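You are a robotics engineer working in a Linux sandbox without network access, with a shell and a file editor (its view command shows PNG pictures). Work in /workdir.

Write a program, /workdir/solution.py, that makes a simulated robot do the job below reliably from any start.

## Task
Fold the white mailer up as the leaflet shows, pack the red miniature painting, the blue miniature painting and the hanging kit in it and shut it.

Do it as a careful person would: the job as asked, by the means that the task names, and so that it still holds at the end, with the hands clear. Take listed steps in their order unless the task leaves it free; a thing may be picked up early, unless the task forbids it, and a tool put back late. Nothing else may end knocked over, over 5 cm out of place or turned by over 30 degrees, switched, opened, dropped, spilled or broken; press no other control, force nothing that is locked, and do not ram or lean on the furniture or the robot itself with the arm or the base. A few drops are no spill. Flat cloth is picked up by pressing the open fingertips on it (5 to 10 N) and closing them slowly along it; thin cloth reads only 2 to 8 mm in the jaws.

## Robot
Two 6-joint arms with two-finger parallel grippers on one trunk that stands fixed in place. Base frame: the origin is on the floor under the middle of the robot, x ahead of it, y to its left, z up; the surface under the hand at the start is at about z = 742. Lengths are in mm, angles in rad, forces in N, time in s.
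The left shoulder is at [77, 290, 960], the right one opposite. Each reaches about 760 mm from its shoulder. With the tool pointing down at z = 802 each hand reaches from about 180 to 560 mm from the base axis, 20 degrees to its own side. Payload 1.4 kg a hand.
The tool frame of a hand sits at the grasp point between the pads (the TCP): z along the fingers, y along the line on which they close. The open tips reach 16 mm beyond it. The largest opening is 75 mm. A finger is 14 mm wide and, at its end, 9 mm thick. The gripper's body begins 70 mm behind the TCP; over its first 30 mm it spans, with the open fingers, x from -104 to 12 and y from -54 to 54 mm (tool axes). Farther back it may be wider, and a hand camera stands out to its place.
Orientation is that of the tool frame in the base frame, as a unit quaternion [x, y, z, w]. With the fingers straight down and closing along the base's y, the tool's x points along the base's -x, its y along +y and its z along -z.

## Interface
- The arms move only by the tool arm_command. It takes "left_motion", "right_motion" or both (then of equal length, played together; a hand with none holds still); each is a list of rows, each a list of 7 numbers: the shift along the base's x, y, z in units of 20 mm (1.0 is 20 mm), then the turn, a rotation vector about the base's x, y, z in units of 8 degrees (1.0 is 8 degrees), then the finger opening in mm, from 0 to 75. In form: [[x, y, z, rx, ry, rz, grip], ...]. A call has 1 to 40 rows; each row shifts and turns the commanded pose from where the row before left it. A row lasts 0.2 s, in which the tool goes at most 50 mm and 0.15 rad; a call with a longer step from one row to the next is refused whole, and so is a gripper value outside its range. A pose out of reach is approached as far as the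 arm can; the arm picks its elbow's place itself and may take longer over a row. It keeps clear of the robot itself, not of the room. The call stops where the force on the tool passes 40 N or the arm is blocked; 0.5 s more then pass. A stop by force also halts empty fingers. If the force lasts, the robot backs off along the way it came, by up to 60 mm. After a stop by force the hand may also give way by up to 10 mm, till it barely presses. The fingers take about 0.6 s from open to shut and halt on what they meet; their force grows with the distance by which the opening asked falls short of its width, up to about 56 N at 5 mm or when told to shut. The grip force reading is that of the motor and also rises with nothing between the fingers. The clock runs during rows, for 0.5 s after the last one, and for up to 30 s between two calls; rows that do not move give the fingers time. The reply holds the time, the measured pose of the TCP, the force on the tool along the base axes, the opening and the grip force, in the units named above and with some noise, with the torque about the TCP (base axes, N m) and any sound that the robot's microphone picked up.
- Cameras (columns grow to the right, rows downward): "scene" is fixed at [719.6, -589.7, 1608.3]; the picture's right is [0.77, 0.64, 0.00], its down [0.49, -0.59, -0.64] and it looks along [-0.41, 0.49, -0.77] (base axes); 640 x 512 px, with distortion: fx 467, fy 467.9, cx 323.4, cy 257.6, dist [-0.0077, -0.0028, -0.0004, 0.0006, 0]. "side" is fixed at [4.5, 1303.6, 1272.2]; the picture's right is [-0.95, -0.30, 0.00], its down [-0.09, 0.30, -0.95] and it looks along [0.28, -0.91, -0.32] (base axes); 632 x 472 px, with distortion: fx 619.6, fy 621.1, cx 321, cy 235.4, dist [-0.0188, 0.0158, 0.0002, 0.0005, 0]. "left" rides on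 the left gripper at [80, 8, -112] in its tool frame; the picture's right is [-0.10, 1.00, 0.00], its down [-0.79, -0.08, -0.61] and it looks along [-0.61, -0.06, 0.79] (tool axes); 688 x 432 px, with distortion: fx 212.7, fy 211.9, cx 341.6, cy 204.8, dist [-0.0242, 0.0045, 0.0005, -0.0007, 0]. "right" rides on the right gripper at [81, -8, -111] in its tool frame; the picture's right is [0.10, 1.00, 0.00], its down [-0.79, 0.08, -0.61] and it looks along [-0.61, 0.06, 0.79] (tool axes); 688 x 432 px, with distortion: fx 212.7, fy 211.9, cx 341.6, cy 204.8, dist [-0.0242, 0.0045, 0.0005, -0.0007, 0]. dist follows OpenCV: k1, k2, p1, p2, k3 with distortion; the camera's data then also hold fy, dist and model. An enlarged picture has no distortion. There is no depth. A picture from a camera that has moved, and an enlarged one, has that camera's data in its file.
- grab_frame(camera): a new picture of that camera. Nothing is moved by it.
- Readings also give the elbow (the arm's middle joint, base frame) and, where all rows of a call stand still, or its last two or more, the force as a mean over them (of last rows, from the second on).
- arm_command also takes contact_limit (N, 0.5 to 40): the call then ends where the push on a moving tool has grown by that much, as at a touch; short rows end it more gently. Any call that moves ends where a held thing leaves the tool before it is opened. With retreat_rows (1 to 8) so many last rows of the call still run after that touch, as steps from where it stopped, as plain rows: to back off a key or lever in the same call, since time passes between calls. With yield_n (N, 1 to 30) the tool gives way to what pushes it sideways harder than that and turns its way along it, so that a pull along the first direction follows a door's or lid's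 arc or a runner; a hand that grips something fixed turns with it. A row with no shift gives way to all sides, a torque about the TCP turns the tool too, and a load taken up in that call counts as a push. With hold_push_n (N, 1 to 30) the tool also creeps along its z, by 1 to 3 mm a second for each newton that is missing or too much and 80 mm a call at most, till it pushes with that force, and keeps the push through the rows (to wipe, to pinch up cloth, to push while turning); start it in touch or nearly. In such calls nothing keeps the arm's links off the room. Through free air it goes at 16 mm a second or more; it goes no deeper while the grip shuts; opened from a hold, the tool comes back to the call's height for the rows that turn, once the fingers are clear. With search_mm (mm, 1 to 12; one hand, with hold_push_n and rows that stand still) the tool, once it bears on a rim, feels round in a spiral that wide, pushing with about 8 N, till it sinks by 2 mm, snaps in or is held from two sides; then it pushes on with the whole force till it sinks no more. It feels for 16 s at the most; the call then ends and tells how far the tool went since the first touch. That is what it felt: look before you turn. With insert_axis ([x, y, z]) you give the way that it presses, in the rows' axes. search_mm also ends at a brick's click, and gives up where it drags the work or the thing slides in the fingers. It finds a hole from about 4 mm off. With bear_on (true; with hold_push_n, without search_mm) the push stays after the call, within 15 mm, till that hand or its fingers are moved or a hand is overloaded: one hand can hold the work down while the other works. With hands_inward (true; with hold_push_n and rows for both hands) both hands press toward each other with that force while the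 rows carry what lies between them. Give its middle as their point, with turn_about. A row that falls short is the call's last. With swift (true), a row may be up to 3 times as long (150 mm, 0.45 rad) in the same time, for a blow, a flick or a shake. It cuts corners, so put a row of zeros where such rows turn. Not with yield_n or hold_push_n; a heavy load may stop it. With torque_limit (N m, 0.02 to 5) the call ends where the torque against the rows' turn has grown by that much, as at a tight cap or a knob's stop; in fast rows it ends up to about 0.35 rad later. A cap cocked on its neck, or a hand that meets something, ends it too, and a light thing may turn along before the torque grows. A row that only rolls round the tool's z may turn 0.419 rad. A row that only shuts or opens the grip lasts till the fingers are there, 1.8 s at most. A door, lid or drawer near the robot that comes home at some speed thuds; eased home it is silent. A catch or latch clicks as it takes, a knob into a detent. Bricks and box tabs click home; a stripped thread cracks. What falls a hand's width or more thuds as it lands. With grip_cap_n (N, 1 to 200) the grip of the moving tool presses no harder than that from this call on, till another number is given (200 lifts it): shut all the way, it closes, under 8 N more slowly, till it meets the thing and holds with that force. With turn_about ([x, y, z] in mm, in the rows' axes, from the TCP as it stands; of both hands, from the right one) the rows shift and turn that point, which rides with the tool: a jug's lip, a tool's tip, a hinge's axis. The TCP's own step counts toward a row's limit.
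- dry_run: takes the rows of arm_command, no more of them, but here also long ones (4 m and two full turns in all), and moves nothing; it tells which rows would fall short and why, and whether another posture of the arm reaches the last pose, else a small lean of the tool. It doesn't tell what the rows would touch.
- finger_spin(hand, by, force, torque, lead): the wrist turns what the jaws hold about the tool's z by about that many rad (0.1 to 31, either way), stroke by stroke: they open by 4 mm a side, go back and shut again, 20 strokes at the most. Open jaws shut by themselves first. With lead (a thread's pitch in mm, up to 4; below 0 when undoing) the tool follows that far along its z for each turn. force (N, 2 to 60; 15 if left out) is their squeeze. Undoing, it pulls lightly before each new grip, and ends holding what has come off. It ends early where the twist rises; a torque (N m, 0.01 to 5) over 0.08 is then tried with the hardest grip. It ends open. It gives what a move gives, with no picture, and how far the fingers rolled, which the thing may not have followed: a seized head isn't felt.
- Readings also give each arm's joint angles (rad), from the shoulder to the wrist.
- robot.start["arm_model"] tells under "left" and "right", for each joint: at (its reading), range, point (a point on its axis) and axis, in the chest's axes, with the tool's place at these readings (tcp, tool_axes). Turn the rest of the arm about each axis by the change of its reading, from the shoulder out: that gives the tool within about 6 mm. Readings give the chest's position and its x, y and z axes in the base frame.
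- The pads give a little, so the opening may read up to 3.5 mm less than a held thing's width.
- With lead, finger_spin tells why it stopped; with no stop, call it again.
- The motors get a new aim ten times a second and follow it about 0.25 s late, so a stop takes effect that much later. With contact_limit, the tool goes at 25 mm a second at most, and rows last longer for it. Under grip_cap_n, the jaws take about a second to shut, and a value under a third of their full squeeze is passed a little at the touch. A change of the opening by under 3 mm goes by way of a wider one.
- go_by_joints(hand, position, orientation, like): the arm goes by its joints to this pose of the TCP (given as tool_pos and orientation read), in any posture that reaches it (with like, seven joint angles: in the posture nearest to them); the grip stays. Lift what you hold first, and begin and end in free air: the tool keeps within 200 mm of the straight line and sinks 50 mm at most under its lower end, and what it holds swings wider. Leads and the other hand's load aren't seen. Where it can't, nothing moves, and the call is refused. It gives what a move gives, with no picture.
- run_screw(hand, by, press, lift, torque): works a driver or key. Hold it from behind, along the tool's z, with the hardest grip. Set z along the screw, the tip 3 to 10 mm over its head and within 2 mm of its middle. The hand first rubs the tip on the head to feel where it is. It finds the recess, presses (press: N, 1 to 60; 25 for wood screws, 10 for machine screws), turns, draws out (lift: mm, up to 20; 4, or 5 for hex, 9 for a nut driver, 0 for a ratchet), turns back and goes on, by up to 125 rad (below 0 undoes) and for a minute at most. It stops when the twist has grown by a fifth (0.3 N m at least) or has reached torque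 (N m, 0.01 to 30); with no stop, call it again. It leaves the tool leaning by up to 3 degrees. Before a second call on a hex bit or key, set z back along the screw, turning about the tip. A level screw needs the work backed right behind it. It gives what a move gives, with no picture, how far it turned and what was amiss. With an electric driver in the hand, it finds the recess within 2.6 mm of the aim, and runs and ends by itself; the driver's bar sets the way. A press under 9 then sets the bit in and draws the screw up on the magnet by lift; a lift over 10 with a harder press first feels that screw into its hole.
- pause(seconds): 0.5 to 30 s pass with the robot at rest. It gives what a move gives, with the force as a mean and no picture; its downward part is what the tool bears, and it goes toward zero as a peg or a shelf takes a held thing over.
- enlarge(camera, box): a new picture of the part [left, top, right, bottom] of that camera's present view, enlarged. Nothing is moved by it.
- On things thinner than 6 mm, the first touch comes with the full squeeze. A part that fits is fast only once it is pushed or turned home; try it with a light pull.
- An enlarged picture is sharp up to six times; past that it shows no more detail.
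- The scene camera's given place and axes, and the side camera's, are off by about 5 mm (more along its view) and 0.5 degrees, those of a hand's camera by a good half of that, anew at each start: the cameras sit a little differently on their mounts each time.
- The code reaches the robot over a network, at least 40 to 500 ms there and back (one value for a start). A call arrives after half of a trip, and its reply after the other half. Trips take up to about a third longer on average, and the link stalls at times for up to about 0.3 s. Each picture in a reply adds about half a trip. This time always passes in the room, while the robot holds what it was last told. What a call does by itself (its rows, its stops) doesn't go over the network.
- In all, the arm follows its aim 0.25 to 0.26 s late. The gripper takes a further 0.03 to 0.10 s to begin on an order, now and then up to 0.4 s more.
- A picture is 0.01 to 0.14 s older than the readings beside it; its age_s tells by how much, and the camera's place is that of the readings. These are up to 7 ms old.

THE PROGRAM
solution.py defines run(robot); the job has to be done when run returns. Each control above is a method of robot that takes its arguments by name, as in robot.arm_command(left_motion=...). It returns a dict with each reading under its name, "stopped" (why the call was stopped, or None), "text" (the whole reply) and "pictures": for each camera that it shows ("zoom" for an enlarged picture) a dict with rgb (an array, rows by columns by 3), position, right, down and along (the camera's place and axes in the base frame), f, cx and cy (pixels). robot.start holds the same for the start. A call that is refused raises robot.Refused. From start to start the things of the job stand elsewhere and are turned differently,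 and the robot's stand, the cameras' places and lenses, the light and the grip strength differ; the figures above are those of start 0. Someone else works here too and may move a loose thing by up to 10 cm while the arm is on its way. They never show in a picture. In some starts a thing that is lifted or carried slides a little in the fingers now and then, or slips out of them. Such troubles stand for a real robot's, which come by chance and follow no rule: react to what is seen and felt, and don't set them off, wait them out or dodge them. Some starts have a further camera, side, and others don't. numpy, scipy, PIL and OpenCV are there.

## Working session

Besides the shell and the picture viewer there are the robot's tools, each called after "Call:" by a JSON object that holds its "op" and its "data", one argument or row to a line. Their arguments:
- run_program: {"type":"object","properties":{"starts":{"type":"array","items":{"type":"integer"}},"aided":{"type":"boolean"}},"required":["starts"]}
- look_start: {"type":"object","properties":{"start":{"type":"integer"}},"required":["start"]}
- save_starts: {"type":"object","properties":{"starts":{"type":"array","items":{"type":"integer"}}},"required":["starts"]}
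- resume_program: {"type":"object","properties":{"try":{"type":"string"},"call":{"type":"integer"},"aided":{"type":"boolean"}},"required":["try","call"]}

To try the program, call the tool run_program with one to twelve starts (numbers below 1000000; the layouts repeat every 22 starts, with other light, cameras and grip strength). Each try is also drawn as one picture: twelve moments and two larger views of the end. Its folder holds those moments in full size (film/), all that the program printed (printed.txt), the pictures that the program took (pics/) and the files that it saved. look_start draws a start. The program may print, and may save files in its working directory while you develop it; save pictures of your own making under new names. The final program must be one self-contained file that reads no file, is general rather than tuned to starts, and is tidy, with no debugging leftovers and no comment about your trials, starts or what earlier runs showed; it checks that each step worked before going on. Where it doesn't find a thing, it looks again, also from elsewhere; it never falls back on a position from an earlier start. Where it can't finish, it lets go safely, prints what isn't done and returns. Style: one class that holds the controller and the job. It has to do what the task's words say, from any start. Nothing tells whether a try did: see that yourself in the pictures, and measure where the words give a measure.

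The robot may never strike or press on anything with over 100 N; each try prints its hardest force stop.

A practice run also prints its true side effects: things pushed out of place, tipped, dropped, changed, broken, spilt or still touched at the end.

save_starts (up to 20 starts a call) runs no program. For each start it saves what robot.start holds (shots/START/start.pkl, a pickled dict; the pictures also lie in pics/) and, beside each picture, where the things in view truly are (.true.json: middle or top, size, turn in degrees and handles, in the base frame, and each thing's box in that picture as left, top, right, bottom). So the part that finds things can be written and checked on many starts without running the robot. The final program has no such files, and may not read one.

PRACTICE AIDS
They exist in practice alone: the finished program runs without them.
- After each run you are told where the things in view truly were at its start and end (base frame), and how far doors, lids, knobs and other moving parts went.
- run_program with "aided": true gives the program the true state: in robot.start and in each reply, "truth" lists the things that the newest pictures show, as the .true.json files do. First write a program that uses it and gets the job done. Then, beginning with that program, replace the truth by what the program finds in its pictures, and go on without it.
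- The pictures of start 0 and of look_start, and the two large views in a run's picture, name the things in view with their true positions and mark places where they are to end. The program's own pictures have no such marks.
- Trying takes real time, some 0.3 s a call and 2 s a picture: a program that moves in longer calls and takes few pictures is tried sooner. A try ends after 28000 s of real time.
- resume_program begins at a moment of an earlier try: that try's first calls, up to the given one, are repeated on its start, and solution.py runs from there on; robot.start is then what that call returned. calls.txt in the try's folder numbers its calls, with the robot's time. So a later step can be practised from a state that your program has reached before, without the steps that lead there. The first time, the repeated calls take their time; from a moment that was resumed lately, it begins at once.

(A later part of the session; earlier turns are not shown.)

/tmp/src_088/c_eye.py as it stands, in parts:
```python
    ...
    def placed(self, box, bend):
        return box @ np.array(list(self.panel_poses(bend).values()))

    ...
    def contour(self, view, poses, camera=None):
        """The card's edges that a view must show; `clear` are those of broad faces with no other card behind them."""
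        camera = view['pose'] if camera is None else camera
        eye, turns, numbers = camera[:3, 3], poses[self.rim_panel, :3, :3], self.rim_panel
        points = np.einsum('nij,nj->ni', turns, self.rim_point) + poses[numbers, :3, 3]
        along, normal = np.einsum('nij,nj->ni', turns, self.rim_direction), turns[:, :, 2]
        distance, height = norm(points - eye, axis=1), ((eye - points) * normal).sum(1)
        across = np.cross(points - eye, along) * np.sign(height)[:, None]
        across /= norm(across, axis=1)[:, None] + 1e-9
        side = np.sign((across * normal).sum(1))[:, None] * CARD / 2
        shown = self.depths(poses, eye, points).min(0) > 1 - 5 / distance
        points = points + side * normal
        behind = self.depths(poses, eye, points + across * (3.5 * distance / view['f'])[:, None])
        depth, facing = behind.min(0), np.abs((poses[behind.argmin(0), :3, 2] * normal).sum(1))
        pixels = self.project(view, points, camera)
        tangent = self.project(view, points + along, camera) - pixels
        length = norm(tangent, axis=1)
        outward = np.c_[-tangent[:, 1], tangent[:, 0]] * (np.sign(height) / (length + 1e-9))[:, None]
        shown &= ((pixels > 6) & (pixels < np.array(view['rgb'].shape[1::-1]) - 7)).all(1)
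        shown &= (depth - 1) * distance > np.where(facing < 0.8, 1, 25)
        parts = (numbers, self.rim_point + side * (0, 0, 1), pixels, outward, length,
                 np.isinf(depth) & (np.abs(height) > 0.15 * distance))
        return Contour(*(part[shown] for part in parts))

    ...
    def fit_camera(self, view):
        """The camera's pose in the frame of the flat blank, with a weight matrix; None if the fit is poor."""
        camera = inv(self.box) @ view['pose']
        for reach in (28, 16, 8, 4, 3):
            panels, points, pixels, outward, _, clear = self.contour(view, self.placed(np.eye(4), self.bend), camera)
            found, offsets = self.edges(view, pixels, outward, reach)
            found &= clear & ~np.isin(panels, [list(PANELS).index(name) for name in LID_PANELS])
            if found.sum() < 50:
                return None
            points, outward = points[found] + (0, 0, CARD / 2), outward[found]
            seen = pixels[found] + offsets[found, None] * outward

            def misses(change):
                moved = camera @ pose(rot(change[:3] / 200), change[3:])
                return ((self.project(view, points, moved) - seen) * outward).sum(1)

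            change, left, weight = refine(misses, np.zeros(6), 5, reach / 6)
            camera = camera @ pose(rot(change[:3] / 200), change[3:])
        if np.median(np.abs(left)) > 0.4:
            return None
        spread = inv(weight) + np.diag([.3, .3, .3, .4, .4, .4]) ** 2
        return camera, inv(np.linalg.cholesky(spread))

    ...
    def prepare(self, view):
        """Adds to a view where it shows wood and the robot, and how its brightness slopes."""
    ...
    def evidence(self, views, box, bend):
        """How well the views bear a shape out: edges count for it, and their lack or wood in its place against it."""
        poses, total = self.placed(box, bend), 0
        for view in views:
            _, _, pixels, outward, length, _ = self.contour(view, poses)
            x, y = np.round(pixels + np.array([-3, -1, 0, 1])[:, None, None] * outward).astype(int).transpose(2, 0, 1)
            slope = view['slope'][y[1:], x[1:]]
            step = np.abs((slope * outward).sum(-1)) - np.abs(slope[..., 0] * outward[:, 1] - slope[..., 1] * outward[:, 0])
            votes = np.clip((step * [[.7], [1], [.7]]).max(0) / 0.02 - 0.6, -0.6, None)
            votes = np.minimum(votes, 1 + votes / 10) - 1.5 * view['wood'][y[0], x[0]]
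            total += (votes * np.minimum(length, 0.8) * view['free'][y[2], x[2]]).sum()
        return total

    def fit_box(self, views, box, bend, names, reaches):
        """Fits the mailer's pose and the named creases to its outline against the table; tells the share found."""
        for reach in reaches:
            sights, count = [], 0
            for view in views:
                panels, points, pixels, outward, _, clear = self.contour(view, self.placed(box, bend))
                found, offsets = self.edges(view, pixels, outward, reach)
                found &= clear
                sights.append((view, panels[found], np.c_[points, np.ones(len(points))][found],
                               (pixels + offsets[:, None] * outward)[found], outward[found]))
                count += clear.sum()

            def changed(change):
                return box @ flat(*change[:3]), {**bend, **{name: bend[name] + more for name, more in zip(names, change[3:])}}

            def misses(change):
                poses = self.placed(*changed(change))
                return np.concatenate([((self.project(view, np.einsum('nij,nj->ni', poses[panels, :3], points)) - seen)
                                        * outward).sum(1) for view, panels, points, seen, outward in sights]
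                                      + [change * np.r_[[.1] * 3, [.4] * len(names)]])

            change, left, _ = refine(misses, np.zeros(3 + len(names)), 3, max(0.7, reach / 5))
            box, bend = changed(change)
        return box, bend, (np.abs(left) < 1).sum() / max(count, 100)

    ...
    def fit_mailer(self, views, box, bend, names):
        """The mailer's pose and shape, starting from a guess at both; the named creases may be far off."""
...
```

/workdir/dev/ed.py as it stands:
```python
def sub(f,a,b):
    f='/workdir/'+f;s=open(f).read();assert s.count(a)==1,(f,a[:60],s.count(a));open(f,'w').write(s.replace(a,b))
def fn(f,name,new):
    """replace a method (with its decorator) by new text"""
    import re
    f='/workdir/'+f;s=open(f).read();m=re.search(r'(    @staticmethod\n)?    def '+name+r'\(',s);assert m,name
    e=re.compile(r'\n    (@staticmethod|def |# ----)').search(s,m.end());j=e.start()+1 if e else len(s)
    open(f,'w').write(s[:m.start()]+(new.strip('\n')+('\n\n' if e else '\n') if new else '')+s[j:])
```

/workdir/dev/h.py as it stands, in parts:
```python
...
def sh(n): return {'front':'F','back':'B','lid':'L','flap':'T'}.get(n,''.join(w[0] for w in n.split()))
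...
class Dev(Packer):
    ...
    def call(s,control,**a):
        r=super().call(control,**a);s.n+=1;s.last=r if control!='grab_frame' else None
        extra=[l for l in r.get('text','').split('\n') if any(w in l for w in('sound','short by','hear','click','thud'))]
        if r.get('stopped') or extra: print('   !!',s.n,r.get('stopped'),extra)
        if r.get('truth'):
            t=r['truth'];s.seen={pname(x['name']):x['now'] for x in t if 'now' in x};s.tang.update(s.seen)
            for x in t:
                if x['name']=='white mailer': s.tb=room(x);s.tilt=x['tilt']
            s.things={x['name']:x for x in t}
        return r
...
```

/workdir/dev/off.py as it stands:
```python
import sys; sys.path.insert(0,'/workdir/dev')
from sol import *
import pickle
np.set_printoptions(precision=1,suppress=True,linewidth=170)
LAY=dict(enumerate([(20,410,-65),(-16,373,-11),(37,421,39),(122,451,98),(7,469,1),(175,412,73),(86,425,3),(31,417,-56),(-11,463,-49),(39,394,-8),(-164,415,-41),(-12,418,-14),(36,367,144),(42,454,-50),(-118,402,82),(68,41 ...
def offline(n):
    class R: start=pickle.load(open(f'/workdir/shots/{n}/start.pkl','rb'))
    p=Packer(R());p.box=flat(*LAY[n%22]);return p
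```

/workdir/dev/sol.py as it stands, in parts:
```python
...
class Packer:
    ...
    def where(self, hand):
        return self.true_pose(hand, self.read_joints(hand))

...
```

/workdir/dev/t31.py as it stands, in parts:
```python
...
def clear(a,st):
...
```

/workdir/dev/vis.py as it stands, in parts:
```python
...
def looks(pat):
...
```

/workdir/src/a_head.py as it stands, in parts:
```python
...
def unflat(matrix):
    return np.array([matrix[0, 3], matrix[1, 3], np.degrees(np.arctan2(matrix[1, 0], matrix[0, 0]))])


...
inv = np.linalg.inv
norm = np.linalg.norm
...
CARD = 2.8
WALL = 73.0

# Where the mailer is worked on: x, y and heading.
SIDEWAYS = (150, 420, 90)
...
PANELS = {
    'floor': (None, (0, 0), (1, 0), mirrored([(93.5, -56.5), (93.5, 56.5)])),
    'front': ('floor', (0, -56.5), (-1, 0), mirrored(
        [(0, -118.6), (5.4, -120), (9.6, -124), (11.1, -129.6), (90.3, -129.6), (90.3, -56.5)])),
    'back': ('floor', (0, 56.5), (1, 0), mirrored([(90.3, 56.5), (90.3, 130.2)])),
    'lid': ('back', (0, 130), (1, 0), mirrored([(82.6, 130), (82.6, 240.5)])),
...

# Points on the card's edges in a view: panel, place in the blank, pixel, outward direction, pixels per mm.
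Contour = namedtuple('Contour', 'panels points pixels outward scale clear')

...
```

```bash
cd /workdir; for s in 1 5 11 3; do echo "#### $s"; grep -v '^\[\|^    #' runs/088_start$s/log.txt | grep -v 'held thing left' | sed 's/np.float64//g; s/  */ /g' | cut -c1-150; done
```

```text
#### 1
 calibrated 18 [2.1 1.3 3.8 2.2 1.2 2.1 2.3 2.7 1.7 2.2 2.4 2. 2.2 2.4 2.5 2.2 3. 2.3] [-18.9 373.7 -10.3]
 spotted blue miniature painting [-312.4 549.9 30.8] 1.11 14.44
 parking 15
 spotted hanging kit [230.2 499.8 137.9] 0.56 15.0
 parking 15
== get_ready call 69 t=110.9
 !! 70 None ["left hand would fall short: row 6, 7, 14, 15, 16, 17 (row 6: the arm would meet the robot's body; short by 43.0 mm and 0.0 rad; another 
 !! 71 None ["left hand would fall short: row 7, 8, 15, 16, 17, 18 (row 7: the arm would meet the robot's body; short by 43.0 mm and 0.0 rad; another 
 !! 72 None ["left hand would fall short: row 7, 8, 15, 16, 17, 18 (row 7: the arm would meet the robot's body; short by 42.0 mm and 0.0 rad; another 
 !! 73 None ["left hand would fall short: row 6, 7, 14, 15, 16, 17 (row 6: the arm would meet the robot's body; short by 43.0 mm and 0.0 rad; another 
 !! 74 None ["left hand would fall short: row 6, 7, 14, 15, 16, 17 (row 6: the arm would meet the robot's body; short by 43.0 mm and 0.0 rad; another 
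 !! 75 None ["left hand would fall short: row 6, 7, 14, 15, 16, 17 (row 6: the arm would meet the robot's body; short by 44.0 mm and 0.0 rad; another 
 !! 76 None ["left hand would fall short: row 6, 7, 14, 15, 16, 17 (row 6: the arm would meet the robot's body; short by 42.0 mm and 0.0 rad; another 
 !! 77 None ["left hand would fall short: row 6, 7, 8, 9, 13, 14, 15, 16, 17 (row 6: the arm would meet the robot's body; short by 48.0 mm and 0.0 rad
 !! 78 None ['left hand would fall short: row 6, 7, 8, 12, 13, 14, 15, 16, 17, 18 (row 6: the arm would meet the other arm; short by 29.0 mm and 0.175
 !! 79 None ["left hand would fall short: row 6, 7, 8, 13, 14, 15, 16, 17 (row 6: the arm would meet the robot's body; short by 49.0 mm and 0.0 rad; a
 !! 80 None ["left hand would fall short: row 6, 7, 8, 9, 13, 14, 15, 16, 17 (row 6: the arm would meet the robot's body; short by 50.0 mm and 0.0 rad
 !! 81 None ["left hand would fall short: row 7, 8, 15, 16, 17, 18 (row 7: the arm would meet the robot's body; short by 43.0 mm and 0.0 rad; another 
 !! 82 None ["left hand would fall short: row 6, 7, 8, 9, 13, 14, 15, 16, 17 (row 6: the arm would meet the robot's body; short by 49.0 mm and 0.0 rad
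 !! 83 None ["left hand would fall short: row 7, 8, 15, 16, 17, 18 (row 7: the arm would meet the robot's body; short by 44.0 mm and 0.0 rad; another 
 !! 84 None ["left hand would fall short: row 7, 8, 15, 16, 17, 18 (row 7: the arm would meet the robot's body; short by 43.0 mm and 0.0 rad; another 
 !! 85 None ["left hand would fall short: row 5, 6, 7, 13, 14, 15, 16, 17 (row 5: the arm would meet the robot's body; short by 20.0 mm and 0.14 rad; 
 !! 86 None ["left hand would fall short: row 5, 6, 7, 13, 14, 15, 16, 17 (row 5: the arm would meet the robot's body; short by 21.0 mm and 0.122 rad;
 !! 87 None ["left hand would fall short: row 6, 7, 8, 13, 14, 15, 16, 17 (row 6: the arm would meet the robot's body; short by 49.0 mm and 0.0 rad; a
 !! 88 None ["left hand would fall short: row 6, 7, 14, 15, 16, 17 (row 6: the arm would meet the robot's body; short by 43.0 mm and 0.0 rad; another 
 !! 89 None ["left hand would fall short: row 7, 8, 9, 10, 14, 15, 16, 17, 18 (row 7: the arm would meet the robot's body; short by 48.0 mm and 0.0 ra
 !! 90 None ["left hand would fall short: row 7, 8, 9, 10, 14, 15, 16, 17, 18 (row 7: the arm would meet the robot's body; short by 50.0 mm and 0.0 ra
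 !! 91 None ["left hand would fall short: row 7, 8, 9, 10, 14, 15, 16, 17, 18 (row 7: the arm would meet the robot's body; short by 48.0 mm and 0.0 ra
 !! 92 None ["left hand would fall short: row 7, 8, 9, 13, 14, 15, 16, 17, 18 (row 7: the arm would meet the robot's body; short by 49.0 mm and 0.0 ra
 !! 93 None ["left hand would fall short: row 5, 6, 7, 8, 13, 14, 15, 16, 17 (row 5: the arm would meet the robot's body; short by 12.0 mm and 0.07 ra
 !! 94 None ['left hand would fall short: row 6, 7, 8, 9, 10, 11, 12, 13, 14, 15, 16, 17, 18, 19 (row 6: the arm would meet the other arm; short by 67
 !! 95 None ["left hand would fall short: row 5, 6, 7, 8, 13, 14, 15, 16, 17 (row 5: the arm would meet the robot's body; short by 12.0 mm and 0.07 ra
 !! 96 None ["left hand would fall short: row 6, 7, 8, 14, 15, 16, 17, 18 (row 6: the arm would meet the robot's body; short by 19.0 mm and 0.122 rad;
 !! 97 None ["left hand would fall short: row 5, 6, 7, 8, 13, 14, 15, 16, 17 (row 5: the arm would meet the robot's body; short by 13.0 mm and 0.07 ra
 !! 98 None ["left hand would fall short: row 5, 6, 7, 8, 13, 14, 15, 16, 17 (row 5: the arm would meet the robot's body; short by 12.0 mm and 0.07 ra
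 !! 99 None ['left hand would fall short: row 6, 7, 8, 9, 10, 11, 12, 13, 14, 15, 16, 17, 18 (row 6: the arm would meet the other arm; short by 54.0 m
 !! 100 None ["left hand would fall short: row 5, 6, 7, 12, 13, 14, 15, 16, 17 (row 5: the arm would meet the robot's body; short by 19.0 mm and 0.122
 !! 101 None ["left hand would fall short: row 6, 7, 8, 9, 14, 15, 16, 17, 18 (row 6: the arm would meet the robot's body; short by 13.0 mm and 0.07 r
 !! 102 None ["left hand would fall short: row 6, 7, 8, 9, 14, 15, 16, 17, 18 (row 6: the arm would meet the robot's body; short by 12.0 mm and 0.07 r
 !! 103 None ["left hand would fall short: row 8, 9, 16, 17, 18, 19 (row 8: the arm would meet the robot's body; short by 43.0 mm and 0.0 rad; another
 !! 104 None ['right hand would fall short: row 6, 7, 8, 9, 10, 11, 12, 13, 14, 15, 16, 17, 18 (row 6: the arm would meet the other arm; short by 73.0
 !! 105 None ['left hand would fall short: row 6, 7, 8, 9, 10, 11, 12, 13, 14, 15, 16, 17, 18, 19, 20, 21, 22, 23, 24, 25, 26 (row 6: the arm would me
 !! 106 None ["left hand would fall short: row 5, 6, 7, 8, 13, 14, 15, 16, 17 (row 5: the arm would meet the robot's body; short by 12.0 mm and 0.07 r
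 !! 107 None ['right hand would fall short: row 6, 7, 8, 9, 10, 11, 12, 13, 14, 15, 16, 17, 18 (row 6: the arm would meet the other arm; short by 68.0
 !! 108 None ['right hand would fall short: row 5, 6, 7, 8, 9, 10, 11, 12, 13, 14, 15, 16, 17 (row 5: the arm would meet the other arm; short by 92.0 
 !! 109 None ["left hand would fall short: row 6, 7, 8, 14, 15, 16, 17, 18 (row 6: the arm would meet the robot's body; short by 21.0 mm and 0.122 rad
 !! 116 None ["left hand would fall short: row 15 (row 15: the arm would meet the robot's body; short by 4.0 mm and 0.017 rad; another posture of the 
 !! 117 None ["left hand would fall short: row 15, 16 (row 15: the arm would meet the robot's body; short by 8.0 mm and 0.017 rad; another posture of 
 plan 35.73 [('left', -1, -20, 180), (40, -20, 45)] (0, 0, -24)
 plan 38.28 [('left', -1, -8, 180), (55, -20, 45)] (0, 0, (-23.416072659516463))
== raise_front call 150 t=281.7
 drag ('right', 0, 180) 15 24
 drag ('right', 30, 0) 11 11
 SEEN L6 ev287 s0.90 [-2. -3. -1.] F70:+12
== walls call 209 t=453.8
 drag ('right', 0, 0) 16 20
 drag ('right', 0, 180) 6 6
== stand_walls call 234 t=510.5
 SEEN L11 ev414 s0.60 [ 2. -0. -0.] rw0:+49
 SEEN L12 ev352 s0.58 [ 2. 1. -1.] rw0:+52
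 SEEN L13 ev341 s0.59 [ 2. 2. -1.] rw0:+52
 SEEN L14 ev699 s0.64 [-0. 1. -1.] rw0:+52
== right end 1 call 270 t=601.8
 SEEN L15 ev326 s0.56 [ 1. -1. -1.] rw0:+52
 SEEN L16 ev342 s0.58 [-0. -1. -0.] lw0:+52 rw0:+52
 SEEN L17 ev332 s0.59 [-0. -1. 0.] lw0:+53 rw0:+52
 SEEN L18 ev339 s0.61 [ 0. 1. -0.] lw1:+52 rw0:+52
== left ears call 302 t=681.7
 !! 332 None ['heard: click, click']
 SEEN L19 ev327 s0.50 [ 1. -0. -0.] lw1:+52 rw0:+52
 SEEN L20 ev771 s0.53 [ 1. -0. -0.] lw1:+52 rw0:+52
== left end 2 call 343 t=795.1
 SEEN L21 ev337 s0.47 [ 0. 0. -0.] lw1:+52 rw0:+52
== right ears call 352 t=810.8
 !! 378 None ['heard: click, click']
 SEEN L22 ev225 s0.36 [-0. -1. -0.] B86:-7 lw1:+52 rbe90:+10 rw0:+52
 SEEN L23 ev768 s0.46 [-0. -0. -1.] lw1:+52 rbe90:+10 rw0:+52
== right end 2 call 389 t=929.2
== fold_ends call 389 t=929.2
 spotted red miniature painting [-450.5 350.6 4.5] 0.61 15.0
 inside red miniature painting (array([-5.7, 9.6, -0.3]), (1.2470699567033863))
 SEEN L24 ev842 s0.47 [-0. -1. -0.] lw1:+52 rbe90:+10 rw0:+52
 spotted blue miniature painting [-399.3 468.9 71. ] 1.3 15.0
 inside blue miniature painting (array([-4.7, 9.3, -0.1]), (0.9851885023320751))
 SEEN L25 ev793 s0.47 [-0. 0. -0.] lw1:+52 rbe90:+10 rw0:+52
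 spotted hanging kit [532.8 316.2 109.8] 0.6 15.0
 inside hanging kit (array([-0.5, 10.3, 1.1]), (0.728932032293662))
 SEEN L26 ev796 s0.46 [ 1. 0. -1.] lw1:+52 rbe90:+10 rw0:+52
== pack_all call 452 t=1016.1
 SEEN L27 ev261 s0.35 [-1. 1. -1.] lw1:+52 rbe90:+10 rw0:+52
 SEEN L28 ev329 s0.45 [ 1. 1. -1.] lw1:+52 rbe90:+10
 SEEN L29 ev343 s0.51 [-0. 1. -1.] lw1:+52 rbe90:+10
 SEEN L30 ev834 s0.50 [-0. -0. -1.] lw1:+52 rbe90:+10
== right wing call 491 t=1108.7
 SEEN L31 ev356 s0.48 [-1. 1. 1.] rbe90:+10
 SEEN L32 ev357 s0.55 [-1. -1. -1.] rbe90:+10
 SEEN L33 ev404 s0.57 [-1. 1. 0.] rbe90:+10
 SEEN L34 ev970 s0.55 [ 1. -1. -1.] rbe90:+10
== left wing call 534 t=1238.7
== ready_lid call 534 t=1238.7
 SEEN L35 ev942 s0.64 [-0. -0. -0.] rbe90:+10
== shut call 560 t=1282.6
The mailer is folded, packed and shut.
#### 5
 calibrated 16 [0.8 1.9 1.9 2.6 1. 2.1 1.7 1.8 1.5 1.4 2.1 1.2 1.7 1.1 2.2 2.3] [162. 417.4 74.8]
 spotted red miniature painting [-281.1 317.5 72.2] 0.61 15.0
 parking 15
 spotted blue miniature painting [-292.7 489.5 139.3] 0.96 15.0
 parking 15
 spotted hanging kit [461.1 380.3 126.9] 0.64 15.0
 parking 15
== get_ready call 85 t=121.9
 plan 38.17 [('right', 1, -8, 0), (40, 25, 0)] (0, 0, (-12.181962404987557))
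 !! 90 stopped in row 14 (left hand): the arm was blocked (hand on something outside); the commanded pose is now the measured one []
 plan 30.94 [('right', 1, 5, 0), (55, 0, 0)] (0, 0, (-15.983379425637615))
== raise_front call 115 t=230.5
 drag ('right', 30, 0) 5 5
 SEEN L5 ev538 s0.61 [-0. -0. 0.] B83:-3 rbe-19:-8
== walls call 163 t=368.5
 drag ('right', 0, 0) 16 20
 SEEN L6 ev775 s0.60 [-1. 1. -0.] rbe-19:-8
 drag ('right', 0, 180) 6 6
 SEEN L7 ev784 s0.53 [-2. 0. 0.] rbe-19:-8
== stand_walls call 187 t=422.7
 SEEN L9 ev437 s0.64 [ 1. -1. 1.] rw0:+50
 SEEN L10 ev427 s0.61 [ 1. 0. -0.] rw0:+52
 SEEN L11 ev789 s0.53 [-4. 0. 0.] rw0:+52
== right end 1 call 214 t=491.1
 SEEN L12 ev353 s0.56 [-3. 1. -0.] rw0:+52
 SEEN L13 ev365 s0.58 [-3. -0. -0.] lw0:+51 rw0:+52
 SEEN L14 ev373 s0.59 [-3. 2. -0.] lw0:+51 rw0:+52
 SEEN L15 ev372 s0.57 [-3. -1. 0.] lw1:+50 rw0:+52
 SEEN L16 ev374 s0.60 [-4. 1. 0.] lw1:+50 rw0:+52
== left ears call 251 t=579.1
 !! 273 None ['heard: click, click']
 SEEN L17 ev365 s0.51 [-2. 0. 0.] lbe90:+8 lw1:+50 rw0:+52
 SEEN L18 ev775 s0.52 [-1. -0. 0.] lbe90:+8 lw1:+50 rw0:+52
== left end 2 call 284 t=672.1
 SEEN L19 ev299 s0.48 [0. 0. 0.] B85:-15 lbe90:+8 lw1:+50 rw0:+52
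 SEEN L20 ev351 s0.47 [ 0. -2. 0.] lbe90:+8 lw1:+50 rw-1:+53
 SEEN L21 ev362 s0.49 [ 1. -1. -0.] lbe90:+8 lw1:+50 rw0:+52
 SEEN L22 ev378 s0.51 [ 1. -1. -0.] lbe90:+8 lw1:+50 rw0:+52
== right ears call 311 t=721.6
 !! 337 None ['heard: click, click']
 SEEN L23 ev303 s0.41 [-4. -1. 1.] B90:-15 lbe90:+8 lw1:+50 rbe90:+9 rw0:+52
 SEEN L24 ev764 s0.43 [-4. -0. 0.] lbe90:+8 lw1:+50 rbe90:+9 rw0:+52
== right end 2 call 348 t=821.8
== fold_ends call 348 t=821.8
 spotted red miniature painting [-401.9 321.2 70.1] 0.73 15.0
 inside red miniature painting (array([ 1.6, 9.6, -0. ]), (1.068126066179942))
 SEEN L25 ev849 s0.45 [-2. -0. 1.] lbe90:+8 lw1:+50 rbe90:+10 rw0:+52
 spotted blue miniature painting [-401.4 467. 72.2] 1.6 15.0
 spotted blue miniature painting [-401.7 467.8 71.9] 1.56 15.0
 inside blue miniature painting (array([-4.7, 9.6, -0.6]), (0.758224768497005))
 SEEN L26 ev781 s0.42 [-3. 1. 1.] lbe90:+8 lw1:+50 rbe90:+10 rw0:+52
 spotted hanging kit [532.2 317.2 110.3] 0.81 15.0
 inside hanging kit (array([1.7, 8. , 0. ]), (0.5150267356856231))
 SEEN L27 ev818 s0.43 [-2. 1. 0.] lbe90:+8 lw1:+50 rbe90:+10 rw0:+52
== pack_all call 413 t=905.5
 SEEN L28 ev289 s0.28 [-1. 1. -3.] B88:-13 lbe90:+8 lw1:+50 rbe90:+10 rw0:+52
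 SEEN L28 ev727 s0.34 [-2. -0. -0.] lbe90:+8 lw1:+50 rbe90:+10 rw0:+52
 SEEN L29 ev396 s0.37 [-0. 4. -2.] lbe90:+8 lw1:+50 rbe90:+10
 SEEN L30 ev402 s0.34 [-1. 2. -2.] lbe90:+8 lw1:+50 rbe90:+10
 SEEN L31 ev888 s0.40 [-5. 0. 0.] lbe90:+8 lw1:+50 rbe90:+10
== right wing call 454 t=1060.0
 SEEN L32 ev383 s0.49 [-3. 1. -1.] lbe90:+8 lw1:+50 rbe90:+10
 SEEN L33 ev391 s0.49 [-4. 0. -0.] lbe90:+8 rbe90:+10
 SEEN L34 ev431 s0.55 [-4. 1. 1.] lbe90:+8 rbe90:+10
 SEEN L35 ev446 s0.56 [-2. 1. 0.] lbe90:+8 rbe90:+10
 SEEN L36 ev1073 s0.55 [-1. 1. 0.] lbe90:+8 rbe90:+10
== left wing call 501 t=1195.3
== ready_lid call 501 t=1195.3
 SEEN L37 ev853 s0.51 [-2. 0. 0.] lbe90:+8 rbe90:+10
== shut call 528 t=1238.3
The mailer is folded, packed and shut.
#### 11
 calibrated 18 [1.6 1.4 3.3 2.6 1.4 1.6 1.7 2.9 1.7 1.1 1.9 2.9 1.8 2.8 2.3 1.9 3. 2. ] [-12.4 428.1 -13.4]
 spotted red miniature painting [-312.1 515. 136.1] 0.56 15.0
 parking 15
 spotted blue miniature painting [-194.1 580.4 73.8] 1.21 11.22
 parking 15
 spotted hanging kit [289.8 415.1 84.2] 0.72 15.0
 parking 15
== get_ready call 85 t=137.4
 plan 30.59 [('left', -1, -8, 180), (55, -20, 45)] (0, 0, (-21.518922003359332))
== raise_front call 106 t=207.3
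 drag ('right', 0, 180) 15 24
 drag ('right', 30, 0) 11 11
 SEEN L4 ev287 s0.76 [-2. -4. -1.] F69:+9
== walls call 165 t=385.6
 drag ('right', 0, 0) 16 20
 drag ('right', 0, 180) 6 6
== stand_walls call 190 t=443.0
 SEEN L9 ev414 s0.58 [ 2. -0. -0.] rfe-19:+17 rw0:+49
 SEEN L10 ev414 s0.60 [ 1. -0. -1.] rw0:+50
 SEEN L11 ev889 s0.59 [-1. -0. -1.] rw0:+50
== right end 1 call 215 t=511.6
 SEEN L12 ev402 s0.59 [0. 0. 0.] rw0:+50
 SEEN L13 ev430 s0.60 [-0. 1. 0.] lw0:+51 rw0:+50
 SEEN L14 ev450 s0.62 [-1. 1. 1.] lw0:+51 rw0:+50
 SEEN L15 ev447 s0.64 [ 0. 1. -0.] lw1:+50 rw0:+50
 SEEN L16 ev434 s0.62 [-0. 0. -0.] lw1:+50 rw0:+50
 SEEN L17 ev429 s0.62 [-0. -0. -0.] lw1:+50 rw0:+50
== left ears call 258 t=615.1
 !! 284 None ['heard: click, click']
 SEEN L18 ev407 s0.55 [1. 0. 0.] lbe90:+8 lt87:+9 lw1:+50 rw0:+50
 SEEN L19 ev870 s0.57 [ 1. 1. -0.] lbe90:+8 lw1:+50 rw0:+50
== left end 2 call 295 t=721.0
 SEEN L20 ev314 s0.50 [-0. -0. 0.] lbe90:+8 lw1:+50 rw0:+50
 SEEN L21 ev337 s0.49 [ 0. -1. 0.] lbe90:+8 lw1:+50 rw1:+49
== right ears call 309 t=749.4
 !! 331 None ['heard: click, click']
 SEEN L22 ev324 s0.26 [-1. -1. -0.] lbe90:+8 lw1:+50 rbe90:+10 rw1:+49
 SEEN L22 ev672 s0.30 [-1. -2. 0.] lbe90:+8 lw1:+50 rbe90:+10 rw1:+49
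 SEEN L22 ev1019 s0.29 [-0. -1. 0.] lbe90:+8 lw1:+50 rbe90:+10 rw1:+49
Stopped: the mailer is not to be seen. Not done: folding the side walls, packing, folding the wings and the flap, shutting the lid.
 !! 343 None ['right hand out of reach, approached as far as the arm can: row 11 (row 11: joint 4 at its end (1 is at the shoulder); short by 15.0 mm 
#### 3
 calibrated 18 [1. 1.9 3.7 3.6 1.7 1.9 2.4 2.3 2.7 1.9 1.8 2.6 1.3 2. 1.4 2.6 2.1 1.2] [146.7 442.3 94. ]
 spotted blue miniature painting [-260.1 381.6 85.1] 1.37 15.0
 parking 15
 spotted hanging kit [253.6 259.4 -12.8] 0.95 13.14
 parking 15
== get_ready call 69 t=120.1
 plan 32.71 [('right', -1, 20, 0), (40, 0, 0)] (0, 0, (-12.877974330277643))
== raise_front call 91 t=190.2
 drag ('right', 30, 0) 3 3
 SEEN L3 ev310 s0.59 [-2. -3. 0.]
 SEEN L4 ev601 s0.64 [ 0. -1. 0.] B83:-3
== walls call 138 t=334.5
 drag ('right', 0, 0) 16 20
 drag ('right', 0, 180) 7 7
== stand_walls call 163 t=392.6
 SEEN L8 ev412 s0.62 [ 3. -2. 1.] rw0:+49
 SEEN L9 ev438 s0.65 [ 3. -0. -0.] rw0:+49
 SEEN L10 ev883 s0.59 [ 0. -1. 0.] rw0:+49
== right end 1 call 190 t=462.7
 SEEN L11 ev406 s0.57 [-2. -2. 0.] rw0:+49
 SEEN L12 ev412 s0.59 [-2. -1. 0.] lw0:+50 rw0:+49
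 SEEN L13 ev429 s0.63 [-2. -2. 1.] lw1:+50 rw0:+49
 SEEN L14 ev429 s0.59 [-2. -1. 0.] lw1:+50 rw0:+49
== left ears call 225 t=552.7
 !! 251 None ['heard: click, click']
 SEEN L15 ev414 s0.50 [ 1. -2. 0.] lt86:+10 lw1:+50 rw0:+49
 SEEN L16 ev861 s0.48 [ 2. -0. 1.] lw1:+50 rw0:+49
== left end 2 call 262 t=657.2
== right ears call 268 t=674.8
 !! 290 None ['heard: click, click']
 SEEN L17 ev360 s0.29 [3. 1. 0.] lw1:+50 rbe90:+10 rt83:+11 rw0:+49
 SEEN L17 ev694 s0.26 [ 1. -0. 0.] lw1:+50 rbe90:+10 rt83:+13 ri96:-8 rw0:+49
 SEEN L17 ev1042 s0.25 [ 1. -1. 1.] lw1:+50 rbe90:+10 rt83:+12 rw0:+49
Stopped: the mailer is not to be seen. Not done: folding the side walls, packing, folding the wings and the flap, shutting the lid.
```

```bash
cd /workdir; for d in runs/088_*; do echo $d $(stat -c '%w' $d/log.txt | cut -c12-19) $(stat -c '%y' $d/log.txt | cut -c12-19); done; ls runs/088_start1; cd dev; python3 - <<'E'
from ed import *
sub('dev/h.py',"        if r.get('stopped') or extra: print","        if control!='dry_run' and (r.get('stopped') or extra): print")
E
python3 vis.py 088_start1 11,22
```

```text
runs/088_start1 19:44:43 20:23:49
runs/088_start11 19:44:41 20:15:09
runs/088_start3 19:44:39 20:12:22
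runs/088_start5 19:44:43 20:23:17
calls.txt
data.pkl
film
film.png
log.txt
marks.pkl
pics
printed.txt
solution.py
```

View /tmp/v.png

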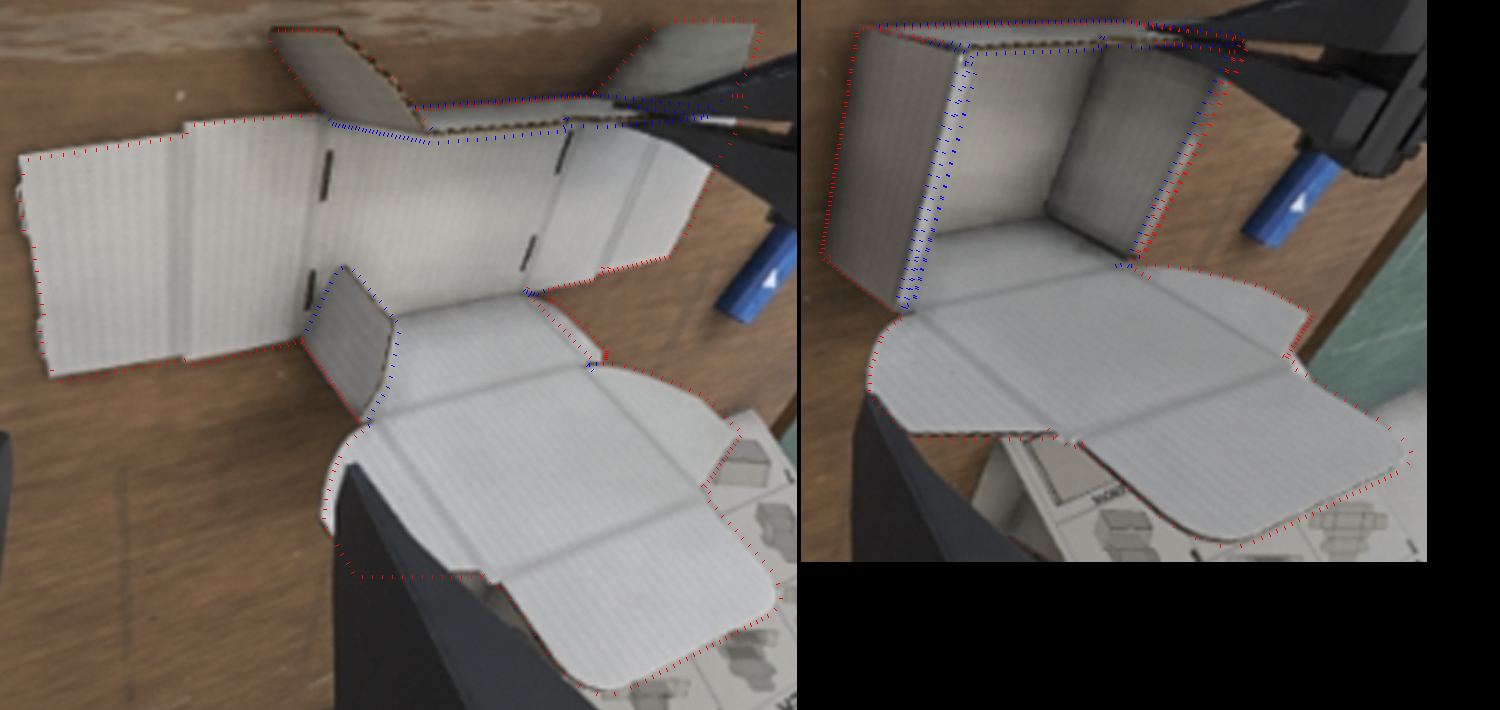

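```bash
cd /workdir/dev; export OMP_NUM_THREADS=1 OPENBLAS_NUM_THREADS=1
cat > ev2.py <<'E'
"""replay looks of newer runs: ev2.py pattern [part/of]"""
from vis import *
P=offline(0);E=[];A={};S=[];T=0;part=sys.argv[2] if len(sys.argv)>2 else '0/1';a,b=map(int,part.split('/'))
for i,(run,k,V,true,ang) in enumerate(looks(sys.argv[1])):
    if i%b!=a: continue
    n=next(j for j,v in enumerate(V) if 'exp' in v);V=V[:n+1];exp=V[-1]['exp'];ang={m:V[-1]['tang'].get(m,0.) for m in PANELS}
    guess={**ang,**{m:(e if abs(e-ang[m])<30 or not m.endswith('wing') else 0) for m,e in exp.items()}}
    if 'back' not in exp: guess['back']=V[-1]['bend']['back']
    W=[P.prepare(v) for v in V];t=time.time()
    sc,found,box,bend=P.fit_mailer(W,V[-1]['box'],guess,exp);T+=time.time()-t
    e=unflat(inv(true)@box);E.append(e);S.append((round(float(found),2),round(sc),run[9:],k))
    for n in set(list(exp)+['back']*(ang['back']>20)): A.setdefault(n.split()[-1],[]).append(bend[n]-ang[n])
    bad=[f'{sh(n)}{ang[n]:.0f}:{bend[n]-ang[n]:+.0f}' for n in PANELS if abs(bend[n]-ang[n])>(2.9 if n=='back' else 20 if n.endswith(('top','inner')) else 9)]
    if bad or max(abs(e))>4.2: print(run,k,len(W),f'ev {sc:.0f}/{P.evidence(W,true,ang):.0f} n{found:.2f}',e,*bad,flush=True)
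E=np.array(E);print(sorted(S)[:5],min(s[1] for s in S),'mean',E.mean(0),'median',np.median(np.abs(E),0),'90%',np.percentile(np.abs(E),90,0),f'{T/len(E):.1f}s')
print({k:f'{np.median(v):+.1f}/{np.percentile(np.abs(v),90):.1f}' for k,v in A.items()})
E
python3 - <<'E'
from ed import *
sub('src/c_eye.py',"""            total += (votes * np.minimum(length, 0.8) * view['free'][y[2], x[2]]).sum()""",
"""            crowding = np.maximum(0, 1 - cdist(pixels, pixels) / 7).sum(1)
            total += (votes / crowding * view['free'][y[2], x[2]]).sum()""")
sub('src/c_eye.py',"_, _, pixels, outward, length, _ = self.contour(view, poses)","_, _, pixels, outward, _ = self.contour(view, poses)")
sub('src/c_eye.py',"panels, points, pixels, outward, _, clear = self.contour(view, self.placed(np.eye(4)","panels, points, pixels, outward, clear = self.contour(view, self.placed(np.eye(4)")
sub('src/c_eye.py',"panels, points, pixels, outward, _, clear = self.contour(view, self.placed(box","panels, points, pixels, outward, clear = self.contour(view, self.placed(box")
sub('src/c_eye.py',"""        parts = (numbers, self.rim_point + side * (0, 0, 1), pixels, outward, length,
                 np.isinf(depth) & (np.abs(height) > 0.15 * distance))
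        return Contour(*(part[shown] for part in parts))""","""        clear = np.isinf(depth) & (np.abs(height) > 0.15 * distance)
        return Contour(*(part[shown] for part in (numbers, self.rim_point + side * (0, 0, 1), pixels, outward, clear)))""")
sub('src/c_eye.py',"""        length = norm(tangent, axis=1)
        outward = np.c_[-tangent[:, 1], tangent[:, 0]] * (np.sign(height) / (length + 1e-9))[:, None]""","""        outward = np.c_[-tangent[:, 1], tangent[:, 0]] * (np.sign(height) / (norm(tangent, axis=1) + 1e-9))[:, None]""")
sub('src/a_head.py',"outward direction, pixels per mm.","outward direction, and whether they are clear.")
sub('src/a_head.py',"outward scale clear","outward clear")
E
python3 mk.py; python3 ev2.py '088_*' 0/2 > /tmp/a.txt & python3 ev2.py '088_*' 1/2; wait; cat /tmp/a.txt
```

```text
088_start1 6 1 ev 214/193 n0.90 [-2.4 -3.2 -0.7] F70:+12
088_start1 12 1 ev 227/193 n0.64 [ 2.1  0.8 -0.8] rw0:+53
088_start1 22 1 ev 144/130 n0.45 [ 0.3 -0.9 -0.5] rt94:-34
088_start11 9 1 ev 255/236 n0.68 [ 1.9 -0.2 -0.2] rfe-19:+97
088_start11 13 1 ev 276/258 n0.71 [-1.2  1.   0.1] lw0:+51
088_start3 17 1 ev 169/150 n0.40 [ 2.8 -0.6 -0.1] rt83:-26
088_start5 16 1 ev 272/205 n0.67 [-4.8  1.   0.2]
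[(0.38, 176, '5', 30), (0.4, 169, '3', 17), (0.42, 178, '5', 28), (0.45, 144, '1', 22), (0.46, 524, '5', 8)] 144 mean [-0.5 -0.3 -0.2] median [1.1 0.8 0.2] 90% [3.3 1.8 0.8] 1.4s
{'front': '-0.3/1.7', 'back': '+0.3/1.0', 'ear': '+0.1/2.7', 'wing': '-4.1/46.4', 'outer': '-2.6/3.4', 'top': '-25.9/32.2', 'inner': '-4.4/6.1', 'lid': '+1.5/2.6'}
088_start1 13 1 ev 233/200 n0.63 [ 2.   1.5 -0.7] rw0:+52
088_start1 17 1 ev 228/212 n0.65 [-0.9 -0.8  0.1] lw0:+53
088_start1 19 1 ev 185/174 n0.58 [ 0.7 -0.6  0.1] lt94:-22
088_start11 18 1 ev 229/205 n0.69 [ 1.2 -0.2  0.6] lt87:-23
088_start11 22 1 ev 164/138 n0.39 [ 0.4 -1.7 -0.8] rt89:-31
088_start3 8 1 ev 257/217 n0.65 [ 3.1 -1.6  0.5] rfe-18:+99
088_start5 5 2 ev 349/342 n0.61 [0.2 0.  0.3] B83:-3
088_start5 23 1 ev 177/144 n0.50 [-2.8 -1.2  0. ] rt89:-22
088_start5 29 1 ev 184/180 n0.44 [-0.3  2.7 -1. ] B88:+3
088_start5 31 2 ev 362/296 n0.43 [-4.9  0.2  0.7]
088_start5 33 1 ev 167/110 n0.47 [-4.4  0.2 -0.1]
[(0.39, 164, '11', 22), (0.43, 362, '5', 31), (0.44, 184, '5', 29), (0.47, 148, '1', 27), (0.47, 167, '5', 33)] 148 mean [-0.5 -0.2 -0. ] median [1.1 0.5 0.3] 90% [3.  1.6 0.8] 1.5s
{'front': '+0.1/2.0', 'ear': '-0.1/3.6', 'back': '+0.3/1.9', 'wing': '-0.9/43.2', 'outer': '-2.6/2.6', 'top': '-22.5/27.8', 'inner': '-0.3/4.1', 'lid': '+1.0/3.6', 'flap': '-1.5/2.1'}
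```

```bash
cd /workdir/dev; export OMP_NUM_THREADS=1 OPENBLAS_NUM_THREADS=1
python3 - <<'E'
from ed import *
sub('src/c_eye.py',"        shown &= (depth - 1) * distance > np.where(facing < 0.8, 1, 25)\n","        shown &= ((depth - 1) * distance > np.where(facing < 0.8, 1, 25)) | (CR > 0) & (facing > 0.95) & ((depth - 1) * distance < 8)\n")
sub('src/c_eye.py',".max(0) / 0.02 - 0.6",".max(0) / TH - 0.6")
sub('src/a_head.py',"WALL = 73.0\n","WALL = 73.0\nimport os;CR=float(os.environ.get('CR',0));TH=float(os.environ.get('TH',.02))\n")
sub('dev/ev2.py',"else 20 if n.endswith(('top','inner'))","else 40 if n.endswith(('top','inner'))")
sub('dev/ev2.py',"max(abs(e))>4.2","max(abs(e))>5.2")
E
python3 mk.py; (CR=1 python3 ev2.py '088_*'; CR=0 TH=.04 python3 ev2.py '088_*') > /tmp/a.txt & CR=1 TH=.04 python3 ev2.py '088_*'; wait; cat /tmp/a.txt; grep -h 'front ear over' /workdir/runs/08[78]*/log.txt | grep '^\[' | sed 's/.*l:.*w\([0-9.]*\) r:.*w\([0-9.]*\)/\1,\2/' | tr '\n' ' '
```

```text
088_start1 6 1 ev 140/135 n0.90 [-2.4 -3.2 -0.7] F70:+12
088_start1 12 1 ev 155/139 n0.62 [ 2.1  0.8 -0.8] rw0:+24
088_start5 5 2 ev 213/213 n0.62 [-0.1 -0.   0.3] B83:-3
088_start5 29 1 ev 120/120 n0.44 [-0.3  2.7 -1. ] B88:+3
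[(0.38, 114, '5', 30), (0.39, 107, '11', 22), (0.4, 112, '3', 17), (0.42, 117, '5', 28), (0.43, 239, '5', 31)] 95 mean [-0.5 -0.2 -0.1] median [1.1 0.7 0.3] 90% [3.3 1.7 0.8] 3.0s
{'front': '+0.4/2.0', 'back': '+0.3/1.3', 'ear': '+0.0/2.8', 'wing': '-1.3/8.3', 'inner': '-0.4/9.2', 'outer': '-2.6/3.6', 'top': '-21.8/28.0', 'lid': '+1.6/3.7', 'flap': '+0.0/0.8'}
088_start1 6 1 ev 239/231 n0.90 [-2.4 -3.2 -0.7] F70:+12
088_start1 12 1 ev 251/226 n0.63 [ 2.1  0.8 -0.8] rw0:+15
088_start5 5 2 ev 388/384 n0.62 [0.1 0.1 0.3] B83:-3
088_start5 29 1 ev 197/196 n0.45 [-0.2  2.7 -0.9] B88:+3
[(0.38, 178, '5', 30), (0.39, 178, '11', 22), (0.4, 186, '3', 17), (0.42, 192, '5', 28), (0.43, 376, '5', 31)] 142 mean [-0.5 -0.2 -0.1] median [1.1 0.6 0.3] 90% [3.3 1.7 0.8] 2.9s
{'front': '-0.0/2.0', 'ear': '+0.3/3.4', 'back': '+0.3/1.4', 'wing': '-3.1/8.3', 'inner': '-0.8/5.0', 'outer': '-2.6/2.9', 'top': '-22.9/31.7', 'lid': '+1.6/3.7', 'flap': '-1.5/2.1'}
088_start1 6 1 ev 150/139 n0.90 [-2.4 -3.2 -0.7] F70:+12
088_start11 9 1 ev 176/165 n0.68 [ 1.9 -0.2 -0.2] rfe-19:+100
088_start3 8 1 ev 173/144 n0.65 [ 3.2 -1.6  0.5] rfe-18:+99
088_start5 5 2 ev 231/225 n0.62 [ 0.  -0.   0.3] B83:-3
088_start5 29 1 ev 125/123 n0.44 [-0.3  2.7 -1. ] B88:+3
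[(0.38, 120, '5', 30), (0.39, 111, '11', 22), (0.4, 113, '3', 17), (0.42, 121, '5', 28), (0.43, 248, '5', 31)] 99 mean [-0.5 -0.2 -0.1] median [1.1 0.7 0.3] 90% [3.3 1.7 0.8] 2.5s
{'front': '+0.4/2.0', 'back': '+0.3/1.3', 'ear': '+0.0/3.1', 'wing': '-1.3/8.3', 'outer': '-2.6/3.6', 'top': '-18.9/28.0', 'inner': '-0.5/12.4', 'lid': '+1.2/3.7', 'flap': '+0.0/0.8'}
2.4,6.3 7.1,2.3 2.1,0.0 0.1,2.6 2.7,5.8 2.5,5.8 7.2,2.6 2.2,6.5 5.9,2.7 2.5,6.2 6.2,2.5 2.6,0.0 2.7,9.1 6.1,2.6 2.4,6.0 6.7,2.6 2.6,6.7 6.3,2.5 2.6,6.1 6.1,2.0 
```

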